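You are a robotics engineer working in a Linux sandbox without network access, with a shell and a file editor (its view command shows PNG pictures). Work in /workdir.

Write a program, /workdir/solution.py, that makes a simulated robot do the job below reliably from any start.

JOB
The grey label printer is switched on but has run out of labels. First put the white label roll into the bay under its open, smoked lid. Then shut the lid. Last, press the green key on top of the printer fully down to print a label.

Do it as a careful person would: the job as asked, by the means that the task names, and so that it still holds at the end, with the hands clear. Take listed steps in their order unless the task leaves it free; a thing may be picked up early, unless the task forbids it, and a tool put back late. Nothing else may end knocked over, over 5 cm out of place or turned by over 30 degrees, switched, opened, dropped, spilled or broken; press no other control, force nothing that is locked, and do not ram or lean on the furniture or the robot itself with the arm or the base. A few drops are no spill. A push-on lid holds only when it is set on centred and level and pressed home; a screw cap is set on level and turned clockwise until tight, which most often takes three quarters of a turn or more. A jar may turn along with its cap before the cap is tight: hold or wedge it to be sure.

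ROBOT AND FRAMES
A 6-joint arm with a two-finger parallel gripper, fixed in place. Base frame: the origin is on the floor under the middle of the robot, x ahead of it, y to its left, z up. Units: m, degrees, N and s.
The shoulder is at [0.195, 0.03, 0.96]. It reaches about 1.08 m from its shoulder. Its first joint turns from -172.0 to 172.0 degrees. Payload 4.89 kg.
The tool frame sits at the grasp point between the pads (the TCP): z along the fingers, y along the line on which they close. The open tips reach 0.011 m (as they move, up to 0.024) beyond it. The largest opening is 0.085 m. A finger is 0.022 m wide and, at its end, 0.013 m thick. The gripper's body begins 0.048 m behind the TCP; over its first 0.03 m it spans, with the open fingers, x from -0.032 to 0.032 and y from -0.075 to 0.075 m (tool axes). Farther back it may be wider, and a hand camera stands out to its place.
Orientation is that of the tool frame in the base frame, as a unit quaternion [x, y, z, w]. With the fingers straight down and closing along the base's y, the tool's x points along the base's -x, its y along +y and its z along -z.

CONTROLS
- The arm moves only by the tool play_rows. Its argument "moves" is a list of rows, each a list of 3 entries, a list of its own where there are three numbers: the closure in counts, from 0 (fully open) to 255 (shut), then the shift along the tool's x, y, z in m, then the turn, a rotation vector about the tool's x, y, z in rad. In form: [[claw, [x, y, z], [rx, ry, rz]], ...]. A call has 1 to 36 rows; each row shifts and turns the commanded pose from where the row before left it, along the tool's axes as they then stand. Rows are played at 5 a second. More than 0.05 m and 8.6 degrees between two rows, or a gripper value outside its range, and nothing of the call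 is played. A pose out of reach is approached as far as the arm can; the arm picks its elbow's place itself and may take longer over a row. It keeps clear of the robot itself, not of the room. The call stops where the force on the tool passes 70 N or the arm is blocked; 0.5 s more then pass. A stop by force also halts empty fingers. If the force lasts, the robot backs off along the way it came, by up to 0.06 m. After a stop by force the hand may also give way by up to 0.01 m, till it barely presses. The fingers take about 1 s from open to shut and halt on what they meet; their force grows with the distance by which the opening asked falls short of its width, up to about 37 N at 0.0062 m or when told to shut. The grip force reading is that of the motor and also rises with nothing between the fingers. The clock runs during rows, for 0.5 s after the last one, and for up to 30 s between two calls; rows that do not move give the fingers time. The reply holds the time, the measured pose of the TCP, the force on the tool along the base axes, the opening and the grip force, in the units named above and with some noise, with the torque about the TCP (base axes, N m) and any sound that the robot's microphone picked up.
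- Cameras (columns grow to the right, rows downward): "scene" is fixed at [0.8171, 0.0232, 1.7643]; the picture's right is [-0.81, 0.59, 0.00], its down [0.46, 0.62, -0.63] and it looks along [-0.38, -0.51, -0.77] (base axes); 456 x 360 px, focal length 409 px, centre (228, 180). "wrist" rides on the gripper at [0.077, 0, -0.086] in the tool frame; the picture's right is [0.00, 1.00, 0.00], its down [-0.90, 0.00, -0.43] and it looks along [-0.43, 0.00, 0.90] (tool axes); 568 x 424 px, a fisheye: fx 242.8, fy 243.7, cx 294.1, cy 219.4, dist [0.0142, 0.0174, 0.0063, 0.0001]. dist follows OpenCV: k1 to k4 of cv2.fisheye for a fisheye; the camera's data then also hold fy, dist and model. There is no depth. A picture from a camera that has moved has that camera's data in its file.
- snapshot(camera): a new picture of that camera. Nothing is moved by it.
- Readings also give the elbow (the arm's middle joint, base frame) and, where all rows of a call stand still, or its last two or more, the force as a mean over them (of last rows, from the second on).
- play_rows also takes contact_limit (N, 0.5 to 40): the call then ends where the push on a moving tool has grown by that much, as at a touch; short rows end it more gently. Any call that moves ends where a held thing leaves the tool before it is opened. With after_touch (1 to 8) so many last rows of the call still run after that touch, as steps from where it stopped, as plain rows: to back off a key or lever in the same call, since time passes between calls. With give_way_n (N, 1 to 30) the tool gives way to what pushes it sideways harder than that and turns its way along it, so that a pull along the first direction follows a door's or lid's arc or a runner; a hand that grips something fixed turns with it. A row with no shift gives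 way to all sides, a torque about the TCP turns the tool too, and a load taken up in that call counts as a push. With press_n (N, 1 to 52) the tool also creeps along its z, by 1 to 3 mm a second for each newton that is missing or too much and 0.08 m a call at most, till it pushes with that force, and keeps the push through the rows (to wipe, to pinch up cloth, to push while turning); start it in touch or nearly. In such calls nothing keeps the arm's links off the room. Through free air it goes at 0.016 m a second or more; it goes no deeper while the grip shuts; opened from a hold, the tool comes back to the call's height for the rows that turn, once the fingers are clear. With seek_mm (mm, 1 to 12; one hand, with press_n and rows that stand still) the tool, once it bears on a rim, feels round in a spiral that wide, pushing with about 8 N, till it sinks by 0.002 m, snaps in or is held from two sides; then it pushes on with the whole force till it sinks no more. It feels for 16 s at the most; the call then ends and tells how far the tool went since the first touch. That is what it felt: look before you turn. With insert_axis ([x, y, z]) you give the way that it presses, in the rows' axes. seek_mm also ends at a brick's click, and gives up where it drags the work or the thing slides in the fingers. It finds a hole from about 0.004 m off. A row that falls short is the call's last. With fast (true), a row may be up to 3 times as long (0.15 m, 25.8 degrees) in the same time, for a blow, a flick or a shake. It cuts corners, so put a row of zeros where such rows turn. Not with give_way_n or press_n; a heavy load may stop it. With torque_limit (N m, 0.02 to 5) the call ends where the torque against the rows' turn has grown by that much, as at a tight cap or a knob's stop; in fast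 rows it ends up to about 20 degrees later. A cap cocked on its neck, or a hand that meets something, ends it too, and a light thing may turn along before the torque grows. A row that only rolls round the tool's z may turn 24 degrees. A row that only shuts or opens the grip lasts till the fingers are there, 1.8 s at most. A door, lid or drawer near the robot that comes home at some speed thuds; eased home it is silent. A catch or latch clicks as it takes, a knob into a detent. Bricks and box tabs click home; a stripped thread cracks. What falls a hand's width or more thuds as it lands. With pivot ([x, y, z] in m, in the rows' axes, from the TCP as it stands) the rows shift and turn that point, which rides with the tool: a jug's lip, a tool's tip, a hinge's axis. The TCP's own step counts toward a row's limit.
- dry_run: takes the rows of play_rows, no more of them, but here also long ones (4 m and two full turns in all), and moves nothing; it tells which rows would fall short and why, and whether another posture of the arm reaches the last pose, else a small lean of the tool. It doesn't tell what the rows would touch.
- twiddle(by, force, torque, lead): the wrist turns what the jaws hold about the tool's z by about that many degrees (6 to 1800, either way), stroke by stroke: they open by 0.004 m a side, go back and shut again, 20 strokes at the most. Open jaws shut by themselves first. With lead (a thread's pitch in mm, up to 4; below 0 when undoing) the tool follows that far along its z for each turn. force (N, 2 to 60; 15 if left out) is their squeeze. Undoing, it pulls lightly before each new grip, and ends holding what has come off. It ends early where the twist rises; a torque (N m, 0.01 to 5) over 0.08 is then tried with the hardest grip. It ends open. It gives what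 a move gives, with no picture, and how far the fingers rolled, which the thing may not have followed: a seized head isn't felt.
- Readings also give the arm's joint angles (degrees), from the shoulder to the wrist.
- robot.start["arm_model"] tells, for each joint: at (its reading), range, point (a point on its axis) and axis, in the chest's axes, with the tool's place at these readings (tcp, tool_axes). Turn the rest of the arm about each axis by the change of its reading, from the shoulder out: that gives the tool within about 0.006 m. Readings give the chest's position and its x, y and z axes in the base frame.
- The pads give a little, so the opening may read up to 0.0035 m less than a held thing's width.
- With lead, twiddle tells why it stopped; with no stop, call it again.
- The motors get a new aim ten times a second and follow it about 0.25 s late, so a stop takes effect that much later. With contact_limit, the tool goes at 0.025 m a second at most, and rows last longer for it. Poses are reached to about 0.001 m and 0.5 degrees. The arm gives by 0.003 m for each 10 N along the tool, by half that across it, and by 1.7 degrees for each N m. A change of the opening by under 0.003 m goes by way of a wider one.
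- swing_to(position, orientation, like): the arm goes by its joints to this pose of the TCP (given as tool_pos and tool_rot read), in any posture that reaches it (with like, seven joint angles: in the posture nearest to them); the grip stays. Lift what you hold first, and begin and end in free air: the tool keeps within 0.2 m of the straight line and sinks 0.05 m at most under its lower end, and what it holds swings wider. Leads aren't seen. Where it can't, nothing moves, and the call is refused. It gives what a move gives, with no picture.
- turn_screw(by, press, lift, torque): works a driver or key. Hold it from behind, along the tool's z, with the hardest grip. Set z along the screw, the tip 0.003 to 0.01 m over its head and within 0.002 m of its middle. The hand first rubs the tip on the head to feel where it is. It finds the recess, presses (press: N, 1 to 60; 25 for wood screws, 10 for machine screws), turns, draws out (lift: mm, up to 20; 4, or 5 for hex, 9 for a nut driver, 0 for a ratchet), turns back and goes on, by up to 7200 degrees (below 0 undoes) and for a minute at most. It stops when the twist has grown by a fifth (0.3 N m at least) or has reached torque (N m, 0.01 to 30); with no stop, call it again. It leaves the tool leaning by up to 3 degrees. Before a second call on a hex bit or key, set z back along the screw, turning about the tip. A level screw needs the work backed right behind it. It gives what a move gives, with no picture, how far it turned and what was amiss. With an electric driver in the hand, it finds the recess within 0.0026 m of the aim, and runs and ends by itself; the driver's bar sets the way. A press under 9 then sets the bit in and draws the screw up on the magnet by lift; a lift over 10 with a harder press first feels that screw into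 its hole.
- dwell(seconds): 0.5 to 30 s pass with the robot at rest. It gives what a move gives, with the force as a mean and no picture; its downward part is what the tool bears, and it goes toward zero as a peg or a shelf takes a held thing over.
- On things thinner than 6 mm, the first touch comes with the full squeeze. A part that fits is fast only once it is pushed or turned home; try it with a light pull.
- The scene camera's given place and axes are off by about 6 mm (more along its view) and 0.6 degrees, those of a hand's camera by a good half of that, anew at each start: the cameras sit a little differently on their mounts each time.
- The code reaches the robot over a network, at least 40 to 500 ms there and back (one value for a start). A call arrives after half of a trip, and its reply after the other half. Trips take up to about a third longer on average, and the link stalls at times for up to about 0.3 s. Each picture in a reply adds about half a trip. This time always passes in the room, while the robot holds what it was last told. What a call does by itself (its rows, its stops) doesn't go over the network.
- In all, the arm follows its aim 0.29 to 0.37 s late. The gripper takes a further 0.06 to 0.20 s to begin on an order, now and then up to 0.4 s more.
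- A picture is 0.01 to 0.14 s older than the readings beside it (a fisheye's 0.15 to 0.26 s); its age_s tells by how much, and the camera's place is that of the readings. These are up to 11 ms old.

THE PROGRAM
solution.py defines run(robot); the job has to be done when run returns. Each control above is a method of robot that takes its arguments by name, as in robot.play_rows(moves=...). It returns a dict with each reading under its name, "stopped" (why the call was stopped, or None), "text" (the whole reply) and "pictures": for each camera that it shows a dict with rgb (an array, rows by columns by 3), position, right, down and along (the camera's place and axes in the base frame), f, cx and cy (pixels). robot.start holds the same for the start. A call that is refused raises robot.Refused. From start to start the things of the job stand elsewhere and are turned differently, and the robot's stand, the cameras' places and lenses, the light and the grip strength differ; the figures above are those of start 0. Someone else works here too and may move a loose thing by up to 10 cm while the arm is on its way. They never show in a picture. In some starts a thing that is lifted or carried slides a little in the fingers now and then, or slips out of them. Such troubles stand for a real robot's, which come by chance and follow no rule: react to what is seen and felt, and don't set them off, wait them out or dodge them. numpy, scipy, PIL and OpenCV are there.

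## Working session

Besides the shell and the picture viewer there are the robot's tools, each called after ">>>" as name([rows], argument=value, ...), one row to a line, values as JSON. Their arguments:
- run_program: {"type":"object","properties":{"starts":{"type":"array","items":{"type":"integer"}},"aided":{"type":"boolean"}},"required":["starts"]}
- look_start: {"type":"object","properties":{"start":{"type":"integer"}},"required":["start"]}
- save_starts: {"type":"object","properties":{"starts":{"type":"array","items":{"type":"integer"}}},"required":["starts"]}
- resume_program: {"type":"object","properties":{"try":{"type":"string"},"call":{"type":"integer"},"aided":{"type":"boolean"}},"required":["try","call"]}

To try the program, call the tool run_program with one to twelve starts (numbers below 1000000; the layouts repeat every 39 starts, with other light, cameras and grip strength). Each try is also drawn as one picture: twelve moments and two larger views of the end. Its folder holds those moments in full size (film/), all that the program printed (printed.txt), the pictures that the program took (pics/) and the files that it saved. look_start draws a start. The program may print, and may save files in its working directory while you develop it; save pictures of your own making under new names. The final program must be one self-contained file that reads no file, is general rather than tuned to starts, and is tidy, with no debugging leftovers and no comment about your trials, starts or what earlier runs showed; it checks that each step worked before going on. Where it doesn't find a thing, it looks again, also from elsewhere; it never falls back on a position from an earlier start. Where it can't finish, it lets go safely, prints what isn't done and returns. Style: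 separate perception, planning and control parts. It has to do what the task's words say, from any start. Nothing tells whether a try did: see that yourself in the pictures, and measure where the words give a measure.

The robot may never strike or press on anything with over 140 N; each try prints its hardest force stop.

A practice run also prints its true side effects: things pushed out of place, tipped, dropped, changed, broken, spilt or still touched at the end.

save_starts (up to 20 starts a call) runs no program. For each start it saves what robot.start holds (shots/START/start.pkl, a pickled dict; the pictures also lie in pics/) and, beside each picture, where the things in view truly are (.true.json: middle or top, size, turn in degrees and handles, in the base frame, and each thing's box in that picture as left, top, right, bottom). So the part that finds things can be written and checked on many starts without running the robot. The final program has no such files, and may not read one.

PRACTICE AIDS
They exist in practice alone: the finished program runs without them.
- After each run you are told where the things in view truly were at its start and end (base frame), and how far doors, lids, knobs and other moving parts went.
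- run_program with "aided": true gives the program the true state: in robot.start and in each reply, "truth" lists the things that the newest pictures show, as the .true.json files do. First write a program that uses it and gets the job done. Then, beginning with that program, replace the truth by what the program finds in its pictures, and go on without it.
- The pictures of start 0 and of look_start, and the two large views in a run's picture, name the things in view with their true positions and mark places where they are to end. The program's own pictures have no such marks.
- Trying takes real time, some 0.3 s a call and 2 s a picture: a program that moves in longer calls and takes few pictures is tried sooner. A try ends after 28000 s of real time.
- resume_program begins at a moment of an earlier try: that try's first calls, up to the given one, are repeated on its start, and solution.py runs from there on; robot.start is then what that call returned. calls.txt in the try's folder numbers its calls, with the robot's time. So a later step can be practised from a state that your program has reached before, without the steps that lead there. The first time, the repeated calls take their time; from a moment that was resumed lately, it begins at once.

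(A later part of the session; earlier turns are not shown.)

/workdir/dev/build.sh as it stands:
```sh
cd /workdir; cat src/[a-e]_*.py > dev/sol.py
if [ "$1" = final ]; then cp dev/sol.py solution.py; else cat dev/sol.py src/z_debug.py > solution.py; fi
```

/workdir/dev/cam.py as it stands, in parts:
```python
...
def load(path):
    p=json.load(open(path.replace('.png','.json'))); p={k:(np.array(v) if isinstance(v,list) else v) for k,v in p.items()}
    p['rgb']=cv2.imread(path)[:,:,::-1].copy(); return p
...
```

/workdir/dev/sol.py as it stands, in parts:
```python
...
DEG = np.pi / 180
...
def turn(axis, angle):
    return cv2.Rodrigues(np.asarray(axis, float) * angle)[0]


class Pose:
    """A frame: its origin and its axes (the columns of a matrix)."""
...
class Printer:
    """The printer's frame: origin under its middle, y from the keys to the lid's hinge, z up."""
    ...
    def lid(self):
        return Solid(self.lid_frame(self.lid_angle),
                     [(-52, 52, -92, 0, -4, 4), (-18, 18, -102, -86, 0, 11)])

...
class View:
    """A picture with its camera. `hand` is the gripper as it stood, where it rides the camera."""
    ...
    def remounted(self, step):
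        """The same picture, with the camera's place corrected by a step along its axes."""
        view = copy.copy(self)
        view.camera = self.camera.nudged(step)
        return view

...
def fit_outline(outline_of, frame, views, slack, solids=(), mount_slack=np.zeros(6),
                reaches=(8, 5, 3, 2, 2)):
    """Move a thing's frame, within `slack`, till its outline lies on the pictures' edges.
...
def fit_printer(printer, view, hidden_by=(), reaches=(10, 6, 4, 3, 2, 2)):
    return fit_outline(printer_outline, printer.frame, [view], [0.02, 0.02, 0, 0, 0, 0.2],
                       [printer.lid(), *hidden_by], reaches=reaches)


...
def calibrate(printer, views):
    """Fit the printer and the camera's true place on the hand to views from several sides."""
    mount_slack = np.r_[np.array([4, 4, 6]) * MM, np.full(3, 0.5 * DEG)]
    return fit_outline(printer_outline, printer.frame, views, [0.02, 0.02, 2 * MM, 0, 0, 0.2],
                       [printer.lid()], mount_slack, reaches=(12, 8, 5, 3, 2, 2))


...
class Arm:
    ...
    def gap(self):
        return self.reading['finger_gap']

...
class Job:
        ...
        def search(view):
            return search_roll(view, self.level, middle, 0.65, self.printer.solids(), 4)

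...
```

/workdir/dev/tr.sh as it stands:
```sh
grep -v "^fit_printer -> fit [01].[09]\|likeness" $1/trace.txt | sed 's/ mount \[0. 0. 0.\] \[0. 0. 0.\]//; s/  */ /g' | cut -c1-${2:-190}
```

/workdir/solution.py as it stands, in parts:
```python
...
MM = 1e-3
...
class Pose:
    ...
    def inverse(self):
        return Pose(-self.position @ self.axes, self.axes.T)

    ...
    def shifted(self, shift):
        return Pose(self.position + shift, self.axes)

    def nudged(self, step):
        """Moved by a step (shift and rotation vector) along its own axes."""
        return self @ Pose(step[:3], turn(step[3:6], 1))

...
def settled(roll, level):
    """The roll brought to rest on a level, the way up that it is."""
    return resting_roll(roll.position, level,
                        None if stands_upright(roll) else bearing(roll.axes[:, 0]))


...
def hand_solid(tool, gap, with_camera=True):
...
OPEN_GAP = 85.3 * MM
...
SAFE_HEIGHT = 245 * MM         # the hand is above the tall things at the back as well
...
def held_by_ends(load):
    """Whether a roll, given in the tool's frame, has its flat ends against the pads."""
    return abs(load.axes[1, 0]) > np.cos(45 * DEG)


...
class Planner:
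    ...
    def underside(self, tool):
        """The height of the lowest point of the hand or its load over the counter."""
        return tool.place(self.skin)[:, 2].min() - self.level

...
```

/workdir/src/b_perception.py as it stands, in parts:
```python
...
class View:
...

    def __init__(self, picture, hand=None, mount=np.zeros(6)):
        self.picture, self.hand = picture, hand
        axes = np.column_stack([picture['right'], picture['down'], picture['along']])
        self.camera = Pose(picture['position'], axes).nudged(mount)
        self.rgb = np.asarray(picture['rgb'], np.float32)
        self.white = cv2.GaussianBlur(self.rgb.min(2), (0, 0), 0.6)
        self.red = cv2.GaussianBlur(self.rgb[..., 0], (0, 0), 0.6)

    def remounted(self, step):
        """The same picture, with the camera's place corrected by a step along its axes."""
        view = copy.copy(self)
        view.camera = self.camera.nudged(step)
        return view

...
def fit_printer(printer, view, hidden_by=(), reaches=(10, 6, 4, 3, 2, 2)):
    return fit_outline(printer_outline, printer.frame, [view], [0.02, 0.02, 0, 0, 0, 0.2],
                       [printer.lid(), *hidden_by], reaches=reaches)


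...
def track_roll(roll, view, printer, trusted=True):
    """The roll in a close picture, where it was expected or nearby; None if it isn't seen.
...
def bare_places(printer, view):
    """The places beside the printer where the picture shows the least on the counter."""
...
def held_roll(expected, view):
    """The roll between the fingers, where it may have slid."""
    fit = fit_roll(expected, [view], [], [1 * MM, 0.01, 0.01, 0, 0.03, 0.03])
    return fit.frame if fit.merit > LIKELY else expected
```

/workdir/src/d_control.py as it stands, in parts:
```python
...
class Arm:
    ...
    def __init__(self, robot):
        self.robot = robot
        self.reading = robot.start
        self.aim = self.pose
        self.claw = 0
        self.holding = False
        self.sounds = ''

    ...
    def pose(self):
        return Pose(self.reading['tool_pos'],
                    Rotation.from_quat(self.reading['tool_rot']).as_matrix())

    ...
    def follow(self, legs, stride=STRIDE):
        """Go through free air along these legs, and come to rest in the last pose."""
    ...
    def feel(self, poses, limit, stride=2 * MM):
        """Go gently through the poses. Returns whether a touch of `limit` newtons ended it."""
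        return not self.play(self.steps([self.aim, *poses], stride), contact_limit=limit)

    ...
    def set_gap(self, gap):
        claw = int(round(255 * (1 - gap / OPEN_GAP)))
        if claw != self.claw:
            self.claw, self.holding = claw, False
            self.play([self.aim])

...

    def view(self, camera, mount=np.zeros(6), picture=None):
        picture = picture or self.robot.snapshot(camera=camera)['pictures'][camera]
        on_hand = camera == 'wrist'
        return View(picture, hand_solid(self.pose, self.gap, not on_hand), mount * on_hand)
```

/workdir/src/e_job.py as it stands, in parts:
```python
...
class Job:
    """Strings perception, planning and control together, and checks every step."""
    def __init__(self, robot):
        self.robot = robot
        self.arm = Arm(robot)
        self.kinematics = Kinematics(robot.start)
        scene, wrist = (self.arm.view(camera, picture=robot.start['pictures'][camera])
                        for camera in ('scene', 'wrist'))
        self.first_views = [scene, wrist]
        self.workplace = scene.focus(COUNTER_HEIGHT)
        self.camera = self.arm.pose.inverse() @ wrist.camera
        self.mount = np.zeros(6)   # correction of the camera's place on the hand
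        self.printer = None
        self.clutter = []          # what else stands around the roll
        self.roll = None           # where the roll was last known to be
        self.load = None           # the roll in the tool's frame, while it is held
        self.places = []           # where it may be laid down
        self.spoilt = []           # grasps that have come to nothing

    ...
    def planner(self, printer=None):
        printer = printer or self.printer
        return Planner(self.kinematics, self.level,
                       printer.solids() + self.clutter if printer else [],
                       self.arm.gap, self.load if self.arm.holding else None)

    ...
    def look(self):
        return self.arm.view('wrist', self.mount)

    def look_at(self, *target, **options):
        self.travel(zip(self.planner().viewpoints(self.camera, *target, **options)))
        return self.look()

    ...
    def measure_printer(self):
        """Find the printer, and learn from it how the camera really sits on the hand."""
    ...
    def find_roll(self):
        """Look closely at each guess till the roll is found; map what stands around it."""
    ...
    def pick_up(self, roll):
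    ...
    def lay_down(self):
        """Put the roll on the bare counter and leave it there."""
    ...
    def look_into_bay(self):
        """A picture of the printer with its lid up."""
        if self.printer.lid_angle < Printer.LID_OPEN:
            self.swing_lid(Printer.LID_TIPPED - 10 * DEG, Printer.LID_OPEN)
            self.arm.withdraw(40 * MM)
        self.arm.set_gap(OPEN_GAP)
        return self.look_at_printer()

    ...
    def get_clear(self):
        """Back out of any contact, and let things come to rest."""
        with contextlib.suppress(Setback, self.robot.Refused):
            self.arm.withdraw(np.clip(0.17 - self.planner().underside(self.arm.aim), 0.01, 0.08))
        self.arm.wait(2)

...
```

View /workdir/dev/t.png

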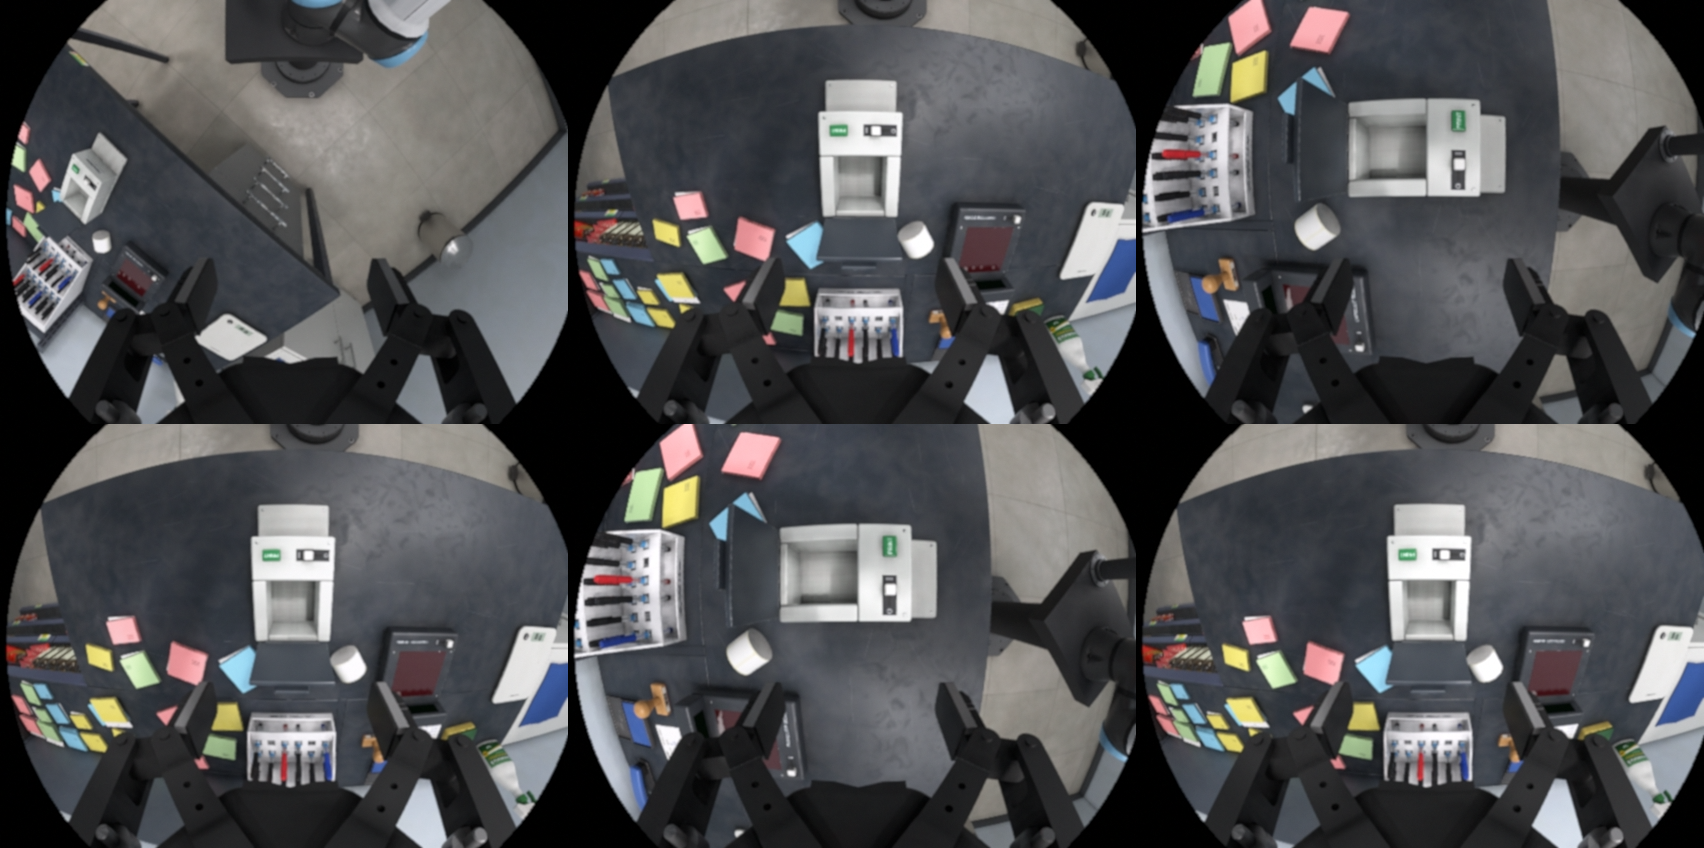

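```bash
cd /workdir; cat > dev/t32.py <<'E'
import sys,glob,re; sys.path.insert(0,'/workdir/dev')
from sol import *
from cam import load
np.set_printoptions(precision=2,suppress=True,linewidth=200)
d='/workdir/runs/042_start409/pics/'
P=Printer(Pose([.414,-.555,.92],turn(Z,-135*DEG)))
V=[View(load(d+n+'_wrist.png')) for n in ('004','008','016','020')]
f=calibrate(P,V); print(f.support,f.count,f.frame.position*1e3,f.mount[:3]*1e3,f.mount[3:]/DEG)
for v in V:
    a=fit_printer(P,v); b=fit_printer(P,v.remounted(f.mount)); c=fit_outline(printer_outline,P.frame,[v],[.02,.02,.005,0,0,.2],[P.lid()],reaches=(10,6,4,3,2,2))
    print(a.support,b.support,c.support,c.frame.position*1e3)
pre=[];post=[];cal=[];M=[]
for t in sorted(glob.glob('/workdir/runs/*/trace.txt')):
    if int(t.split('/')[3][:3])<21: continue
    s=open(t).read()
    if 'calibrate' not in s: continue
    a,b=s.split('calibrate',1); a=a.split('search_printer -> printer')[-1]
    x=[float(q) for q in re.findall(r'fit_printer -> fit (\S+)',a)]; pre.append(min(x))
    cal.append(float(re.search(r'fit (\S+)',b).group(1))); M.append(np.array(re.search(r'mount \[(.*?)\]',b).group(1).split(),float))
    x=[float(q) for q in re.findall(r'fit_printer -> fit (\S+)',b)]; post.append(min(x,default=1))
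print('pre',np.sort(pre)[:12]); print('cal',np.sort(cal)[:12]); print('post',np.sort(post)[:12]); print(np.std(M,0),np.abs(M).max(0),len(M))
E
python3 dev/t32.py
```

```text
1.0 848 [ 414.26 -555.98  918.9 ] [  1.61  -0.54 -10.93] [ 0.2  -0.09  0.09]
0.8893805309734514 1.0 1.0 [ 417.84 -561.26  910.27]
0.7868020304568528 1.0 1.0 [ 417.76 -554.32  907.97]
0.8672566371681416 1.0 1.0 [ 418.07 -561.5   910.09]
0.7868020304568528 1.0 1.0 [ 417.55 -554.4   908.77]
pre [0.8  0.81 0.83 0.84 0.84 0.84 0.84 0.86 0.86 0.86 0.86 0.87]
cal [0.98 0.99 0.99 0.99 0.99 0.99 0.99 0.99 0.99 0.99 0.99 0.99]
post [0.86 0.88 0.88 0.91 0.92 0.93 0.93 0.94 0.95 0.95 0.95 0.95]
[2.13 2.18 4.  ] [6.2 5.  8.5] 62
```

```bash
cd /workdir; for s in 401 406; do echo $s; sh dev/tr.sh runs/042_start$s 140 | grep -B2 "held thing" | grep -v "^==\|^--" | cut -c1-135; done; echo 411; sh dev/tr.sh runs/042_start411 150 | grep -B9 "did not shut"
```

```text
401
route [-183.6 -92. 165. ] h79 l0 | [ -0. 47.6 165. ] h0 l0
 play n20 t89 at [-157.7 -72.8 165.1] h68 l0 err [ 26.5 196.6 0.1] F[-0.2 -1.6 -0.6] gap0.2 stopped in row 9: the held thing left the t
route [-183.7 -93. 165. ] h78 l0 | [ -0. 47.9 165. ] h0 l0
 play n20 t148 at [-180.9 -89.9 164.3] h77 l0 err [ 30.6 225.3 -0.7] F[-0.7 -0.4 -1.1] gap0.1 stopped in row 8: the held thing left the
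route [-187.2 -109.7 165. ] h77 l0 | [ -0. 45.9 165. ] h0 l0
 play n20 t211 at [-86. -26.8 167.8] h35 l0 err [ 9.4 112.3 2.8] F[-0.4 0. 1.5] gap0.0 stopped in row 13: the held thing left the tool;
route [-164.3 -93.2 165. ] h68 l0 | [ -0. 47.6 165. ] h0 l0
 play n19 t269 at [-150.5 -81.2 165.2] h62 l0 err [ 15.6 197.5 0.2] F[-0.1 -1.5 0.6] gap0.0 stopped in row 9: the held thing left the t
route [-164.3 -93.1 165. ] h67 l0 | [ -0. 47.5 165. ] h0 l0
 play n19 t329 at [-155.1 -85. 165.7] h63 l0 err [ 16.1 203.4 0.7] F[ 0.4 -2.3 -0.2] gap0.0 stopped in row 8: the held thing left the t
406
track_roll -> pose [ 667.4 -235.5 945.7] yaw 131.3 (0.1s)
 play n1 t91 at [-354.2 3.5 54.3] h86 l0 err [-0.4 -0. 1. ] F[0. 0.5 0.1] gap43.0 
 play n9 t93 at [-354.1 3.3 122.7] h86 l0 err [-0.6 0.1 -1. ] F[ 0.3 0.7 -0.5] gap0.1 stopped in row 9: the held thing left the tool; t
track_roll -> pose [ 667.3 -235.5 945.8] yaw 131.1 (0.1s)
 play n1 t157 at [-354.6 3.2 53.9] h86 l0 err [-0.2 0.1 0.6] F[-0.6 -0.1 0.3] gap42.9 
 play n9 t160 at [-355. 3. 124.6] h86 l0 err [0. 0.5 0.9] F[ 0.5 0.3 -0.1] gap0.0 stopped in row 9: the held thing left the tool; the c
track_roll -> pose [ 668.2 -234.8 946.2] yaw 131.1 (0.1s)
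 play n1 t222 at [-355. 3.8 53.6] h86 l0 err [ 0.1 -0.6 0.2] F[ 0.3 -0.3 -0.7] gap43.1 
 play n9 t224 at [-355.1 3.8 120.3] h86 l0 err [ 0.2 -0.5 -3.4] F[0.2 0.6 0.3] gap0.0 stopped in row 8: the held thing left the tool; t
route [-355.6 4.5 165. ] h86 l0 | [ 0. 47.4 165. ] h0 l0
 play n24 t293 at [-320.2 9.5 165.4] h77 l0 err [200. 252.9 0.4] F[-0.8 -0.1 0.4] gap0.0 stopped in row 9: the held thing left the tool
route [-355.1 2.7 165. ] h86 l0 | [ 0. 46.4 165. ] h0 l0
 play n24 t365 at [-220. 19. 165.2] h53 l0 err [136.6 174.7 0.2] F[0.7 1.6 0.1] gap0.2 stopped in row 13: the held thing left the tool;
track_roll -> pose [ 638.6 -265.5 946.1] yaw 123.3 (0.1s)
 play n1 t428 at [-313.5 3.7 54.6] h79 l0 err [-0.1 0.6 1.2] F[ 1.3 -0.9 -0.4] gap42.8 
 play n9 t430 at [-313.4 3.9 124.1] h79 l0 err [0. 0.4 0.4] F[0.6 0.7 0.2] gap0.3 stopped in row 9: the held thing left the tool; the c
route [-313.1 9.9 165. ] h79 l0 | [ -0. 47. 165.] h0 l0
 play n23 t502 at [ -6.7 47. 166.4] h2 l0 err [4.8 4.7 1.4] F[ 0.1 -0.6 -0.2] gap0.0 stopped in row 21: the held thing left the tool; t
411
 play n2 t87 at [-246.3 -158. 53.3] h-59 l0 err [ 0.5 -0.7 0. ] F[1.4 0. 0.3] gap63.4 
search_roll -> [[0.42, pose [521.1 -63.2 945.7] yaw 44.8], [0.29, pose [ 450.4 -131.9 947. ] yaw 119.8]] (0.8s)
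search_roll -> [[0.40, pose [521.7 -62.1 956.3] yaw 44.9], [0.35, pose [ 464.8 -120.7 958.2] yaw 127.3]] (0.8s)
search_roll -> [[0.36, pose [507.6 -79.6 994.8] yaw 134.8], [0.33, pose [ 469.3 -122.2 988. ] yaw -42.7]] (0.9s)
search_roll -> [] (0.0s)
track_roll -> None (2.6s)
 play n1 t92 at [-246.3 -158. 53.3] h-59 l0 err [ 0.5 -0.7 0. ] F[ 0.4 -0.5 0.5] gap0.0 
 play n1 t94 at [-246.3 -158. 53.3] h-59 l0 err [ 0.5 -0.7 0. ] F[-0.3 -0.2 0.2] gap63.4 
 play n9 t97 at [-246.1 -158.6 122.8] h-59 l0 err [-0.1 -0.4 -0.9] F[-0.2 0.6 -0.6] gap63.4 
!! load_roll the fingers did not shut on the roll
```

```bash
cd /workdir; cat > dev/t33.py <<'E'
import glob,re,numpy as np
tot=0
for t in sorted(glob.glob('/workdir/runs/*/trace.txt')):
    run=t.split('/')[3]
    if int(run[:3])<14: continue
    L=open(t).read().split('\n'); out=[]; z=None; t0=None; slips=0
    for i,l in enumerate(L):
        m=re.match(r'\s*play n\d+ .*?t(\d+) at \[(.*?)\].*gap([\d.]+)',l)
        if m:
            z=float(m.group(2).split()[2]); tt=int(m.group(1)); g=float(m.group(3))
            if l.startswith('  play n1 ') and 40<g<52.5 and z<70: t0=tt; 
            if 'held thing' in l and t0: out.append(f'slip@{tt-t0}s'); slips+=1
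        m=re.match(r'held_roll -> pose \[(.*?)\]',l)
        if m: out.append(f'hang{920+z-float(m.group(1).split()[2]):.1f}@{tt-(t0 or 0)}s')
    tot+=1
    h=[float(re.match(r'hang([-\d.]+)',o).group(1)) for o in out if o.startswith('hang')]
    if slips or any(abs(x-27.5)>2.5 for x in h): print(run,*out)
print(tot)
E
python3 dev/t33.py
```

```text
018_start11 slip@2s
019_start11 slip@2s slip@6s
020_start11 slip@9s hang33.0@9s
021_start8 slip@3s hang34.4@8s
022_start13 hang30.2@9s slip@17s
023_start21 hang26.7@8s slip@14s
023_start22 slip@7s hang32.1@8s
024_start1 slip@3s hang26.7@7s
027_start107 hang30.3@13s
027_start39 slip@6s slip@8s hang27.7@8s
027_start50 slip@6s
027_start77 hang32.1@10s
040_start73 slip@3s hang30.2@8s
041_start73 slip@2s slip@2s slip@9s hang28.1@8s
042_start401 slip@5s slip@4s slip@6s slip@5s slip@5s hang32.2@8s slip@13s
042_start402 slip@2s hang26.6@8s
042_start406 slip@2s slip@3s slip@2s slip@6s slip@6s slip@2s slip@9s hang31.6@9s
042_start410 hang36.0@8s
042_start411 hang30.2@8s
042_start412 hang39.8@11s
77
```

```bash
cd /workdir; python3 - <<'E'
p='src/b_perception.py'; s=open(p).read()
s=s.replace('''    def __init__(self, picture, hand=None, mount=np.zeros(6)):
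        self.picture, self.hand = picture, hand
        axes = np.column_stack([picture['right'], picture['down'], picture['along']])
        self.camera = Pose(picture['position'], axes).nudged(mount)
''','''    def __init__(self, picture, hand=None):
        self.picture, self.hand = picture, hand
        axes = np.column_stack([picture['right'], picture['down'], picture['along']])
        self.camera = Pose(picture['position'], axes)
        self.depth_doubt = 6 * MM      # how far off the camera's given place may be along its view
''')
s=s.replace('''        view.camera = self.camera.nudged(step)
''','''        view.camera, view.depth_doubt = self.camera.nudged(step), 0
''')
s=s.replace('''                       [printer.lid(), *hidden_by], reaches=reaches)
''','''                       [printer.lid(), *hidden_by], [0, 0, view.depth_doubt, 0, 0, 0], reaches)
''')
open(p,'w').write(s)
p='src/d_control.py'; s=open(p).read()
s=s.replace('''    def view(self, camera, mount=np.zeros(6), picture=None):
        picture = picture or self.robot.snapshot(camera=camera)['pictures'][camera]
        on_hand = camera == 'wrist'
        return View(picture, hand_solid(self.pose, self.gap, not on_hand), mount * on_hand)
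''','''    def view(self, camera, picture=None):
        picture = picture or self.robot.snapshot(camera=camera)['pictures'][camera]
        return View(picture, hand_solid(self.pose, self.gap, with_camera=camera != 'wrist'))
''')
open(p,'w').write(s)
p='src/e_job.py'; s=open(p).read()
s=s.replace("self.arm.view(camera, picture=robot.start['pictures'][camera])","self.arm.view(camera, robot.start['pictures'][camera])")
s=s.replace("        self.mount = np.zeros(6)   # correction of the camera's place on the hand","        self.mount = None          # correction of the camera's place on the hand")
s=s.replace('''        return self.arm.view('wrist', self.mount)
''','''        view = self.arm.view('wrist')
        return view if self.mount is None else view.remounted(self.mount)
''')
open(p,'w').write(s)
E
sh dev/build.sh; cat >> solution.py <<'E'

def run(robot):
    global GRIP_DEPTH
    job = Job(robot); job.measure_printer(); arm = job.arm
    job.places = bare_places(job.printer, job.look_into_bay())
    res = []
    for i in range(20):
        GRIP_DEPTH = (21, 38)[i % 2] * MM
        try:
            arm.set_gap(OPEN_GAP); job.spoilt = []
            if i == 0 or job.roll is None: roll = job.find_roll()
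            else:
                roll = track_roll(job.roll, job.look_at(job.roll.position, .28, job.printer.heading, height=SAFE_HEIGHT), job.printer) or job.find_roll()
            job.pick_up(roll)
            if not held_by_ends(job.load): job.lay_down(); continue
            here = arm.aim; side = job.printer.frame.axes[:, 0] * .04
            arm.follow([[here.shifted(side)], [here.shifted(-side)], [here]], 25 * MM)
            seen = arm.pose.inverse() @ held_roll(arm.pose @ job.load, job.look())
            res.append((i % 2, round((seen.position[2] - job.load.position[2]) * 1e3, 1))); job.load = seen
            down = here.shifted(-(job.planner().underside(here) + .005) * Z)
            arm.follow([[down.shifted(.025 * Z)]], 25 * MM); arm.feel([down], 2)
            job.roll = settled(arm.pose @ job.load, job.level); arm.set_gap(arm.gap + .014); arm.follow([[here]])
        except Setback as e:
            if isinstance(e, Slip):
                if len(res) <= i - res.count(None): res.append((i % 2, 'slip'))
                job.roll = settled(arm.pose @ job.load, job.level)
            else: print(i, e); res.append(None)
            job.get_clear()
    for k in (0, 1): print('depth', (21, 38)[k], [r[1] for r in res if r and r[0] == k])
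E
```

```text
(no output)
```

>>> run_program(starts=[406])

```text
start 406: the program ran to its end; ended at 1002 s after 421 calls; force stops 0; side effects: none; picture: runs/043_start406/film.png
truly, at the start (base frame, m): label roll middle [0.668, -0.236, 0.945], turned -49.0 degrees; label printer lid middle [0.488, -0.559, 1.048], turned to 95.0 degrees (shut 0.0, open 105.0); print key middle [0.376, -0.486, 1.0], slid to -0.0 (shut 0.0, open 0.002); label printer switch middle [0.41, -0.452, 1.004], slid to 0.012 (shut 0.0, open 0.012); label printer middle [0.414, -0.484, 0.959], turned -135.0 degrees; square sticky note pack middle [0.485, -0.685, 0.925], turned -102.0 degrees
truly, at the end (base frame, m): label roll middle [0.689, -0.226, 0.945], turned -176.0 degrees; roll bay top [0.449, -0.52, 0.932], turned -135.0 degrees; label printer lid middle [0.488, -0.559, 1.048], turned to 95.0 degrees (shut 0.0, open 105.0); print key middle [0.376, -0.486, 1.0], slid to -0.0 (shut 0.0, open 0.002); barcode reader switch middle [0.704, -0.36, 0.962], slid to 0.0 (shut 0.0, open 0.012); kitchen scale tare button middle [0.883, -0.169, 0.939], slid to -0.0 (shut 0.0, open 0.002); barcode reader middle [0.725, -0.449, 0.961], turned -135.0 degrees; kitchen scale middle [0.983, -0.191, 0.929], turned -135.0 degrees; label printer switch middle [0.41, -0.452, 1.004], slid to 0.012 (shut 0.0, open 0.012); label printer middle [0.414, -0.484, 0.959], turned -135.0 degrees; stock card middle [0.933, -0.537, 0.92], turned -132.0 degrees; sponge middle [1.032, -0.452, 0.936]
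truly, parts that move: label printer lid turns from 0 (shut) to 105 (open) degrees: 95 at the start, 95 to 95 on the way, 95 at the end; print key slides from 0 (shut) to 2 (open) mm: -0 at the start, -0 to -0 on the way, -0 at the end; label printer switch slides from 0 (shut) to 12 (open) mm: 12 at the start, 12 to 12 on the way, 12 at the end; barcode reader switch slides from 0 (shut) to 12 (open) mm: 0 at the start, 0 to 0 on the way, 0 at the end; kitchen scale tare button slides from 0 (shut) to 2 (open) mm: -0 at the start, -0 to -0 on the way, -0 at the end
0 the fingers did not shut on the roll
depth 21 [np.float64(-0.1), 'slip', np.float64(-0.0), np.float64(-0.6), 'slip', np.float64(-0.2), np.float64(-0.3), np.float64(-0.4)]
depth 38 [np.float64(-0.1), np.float64(0.1), np.float64(0.7), 'slip', np.float64(0.8), np.float64(0.8), np.float64(0.7), np.float64(0.5), 'slip', np.float64(0.3)]
```

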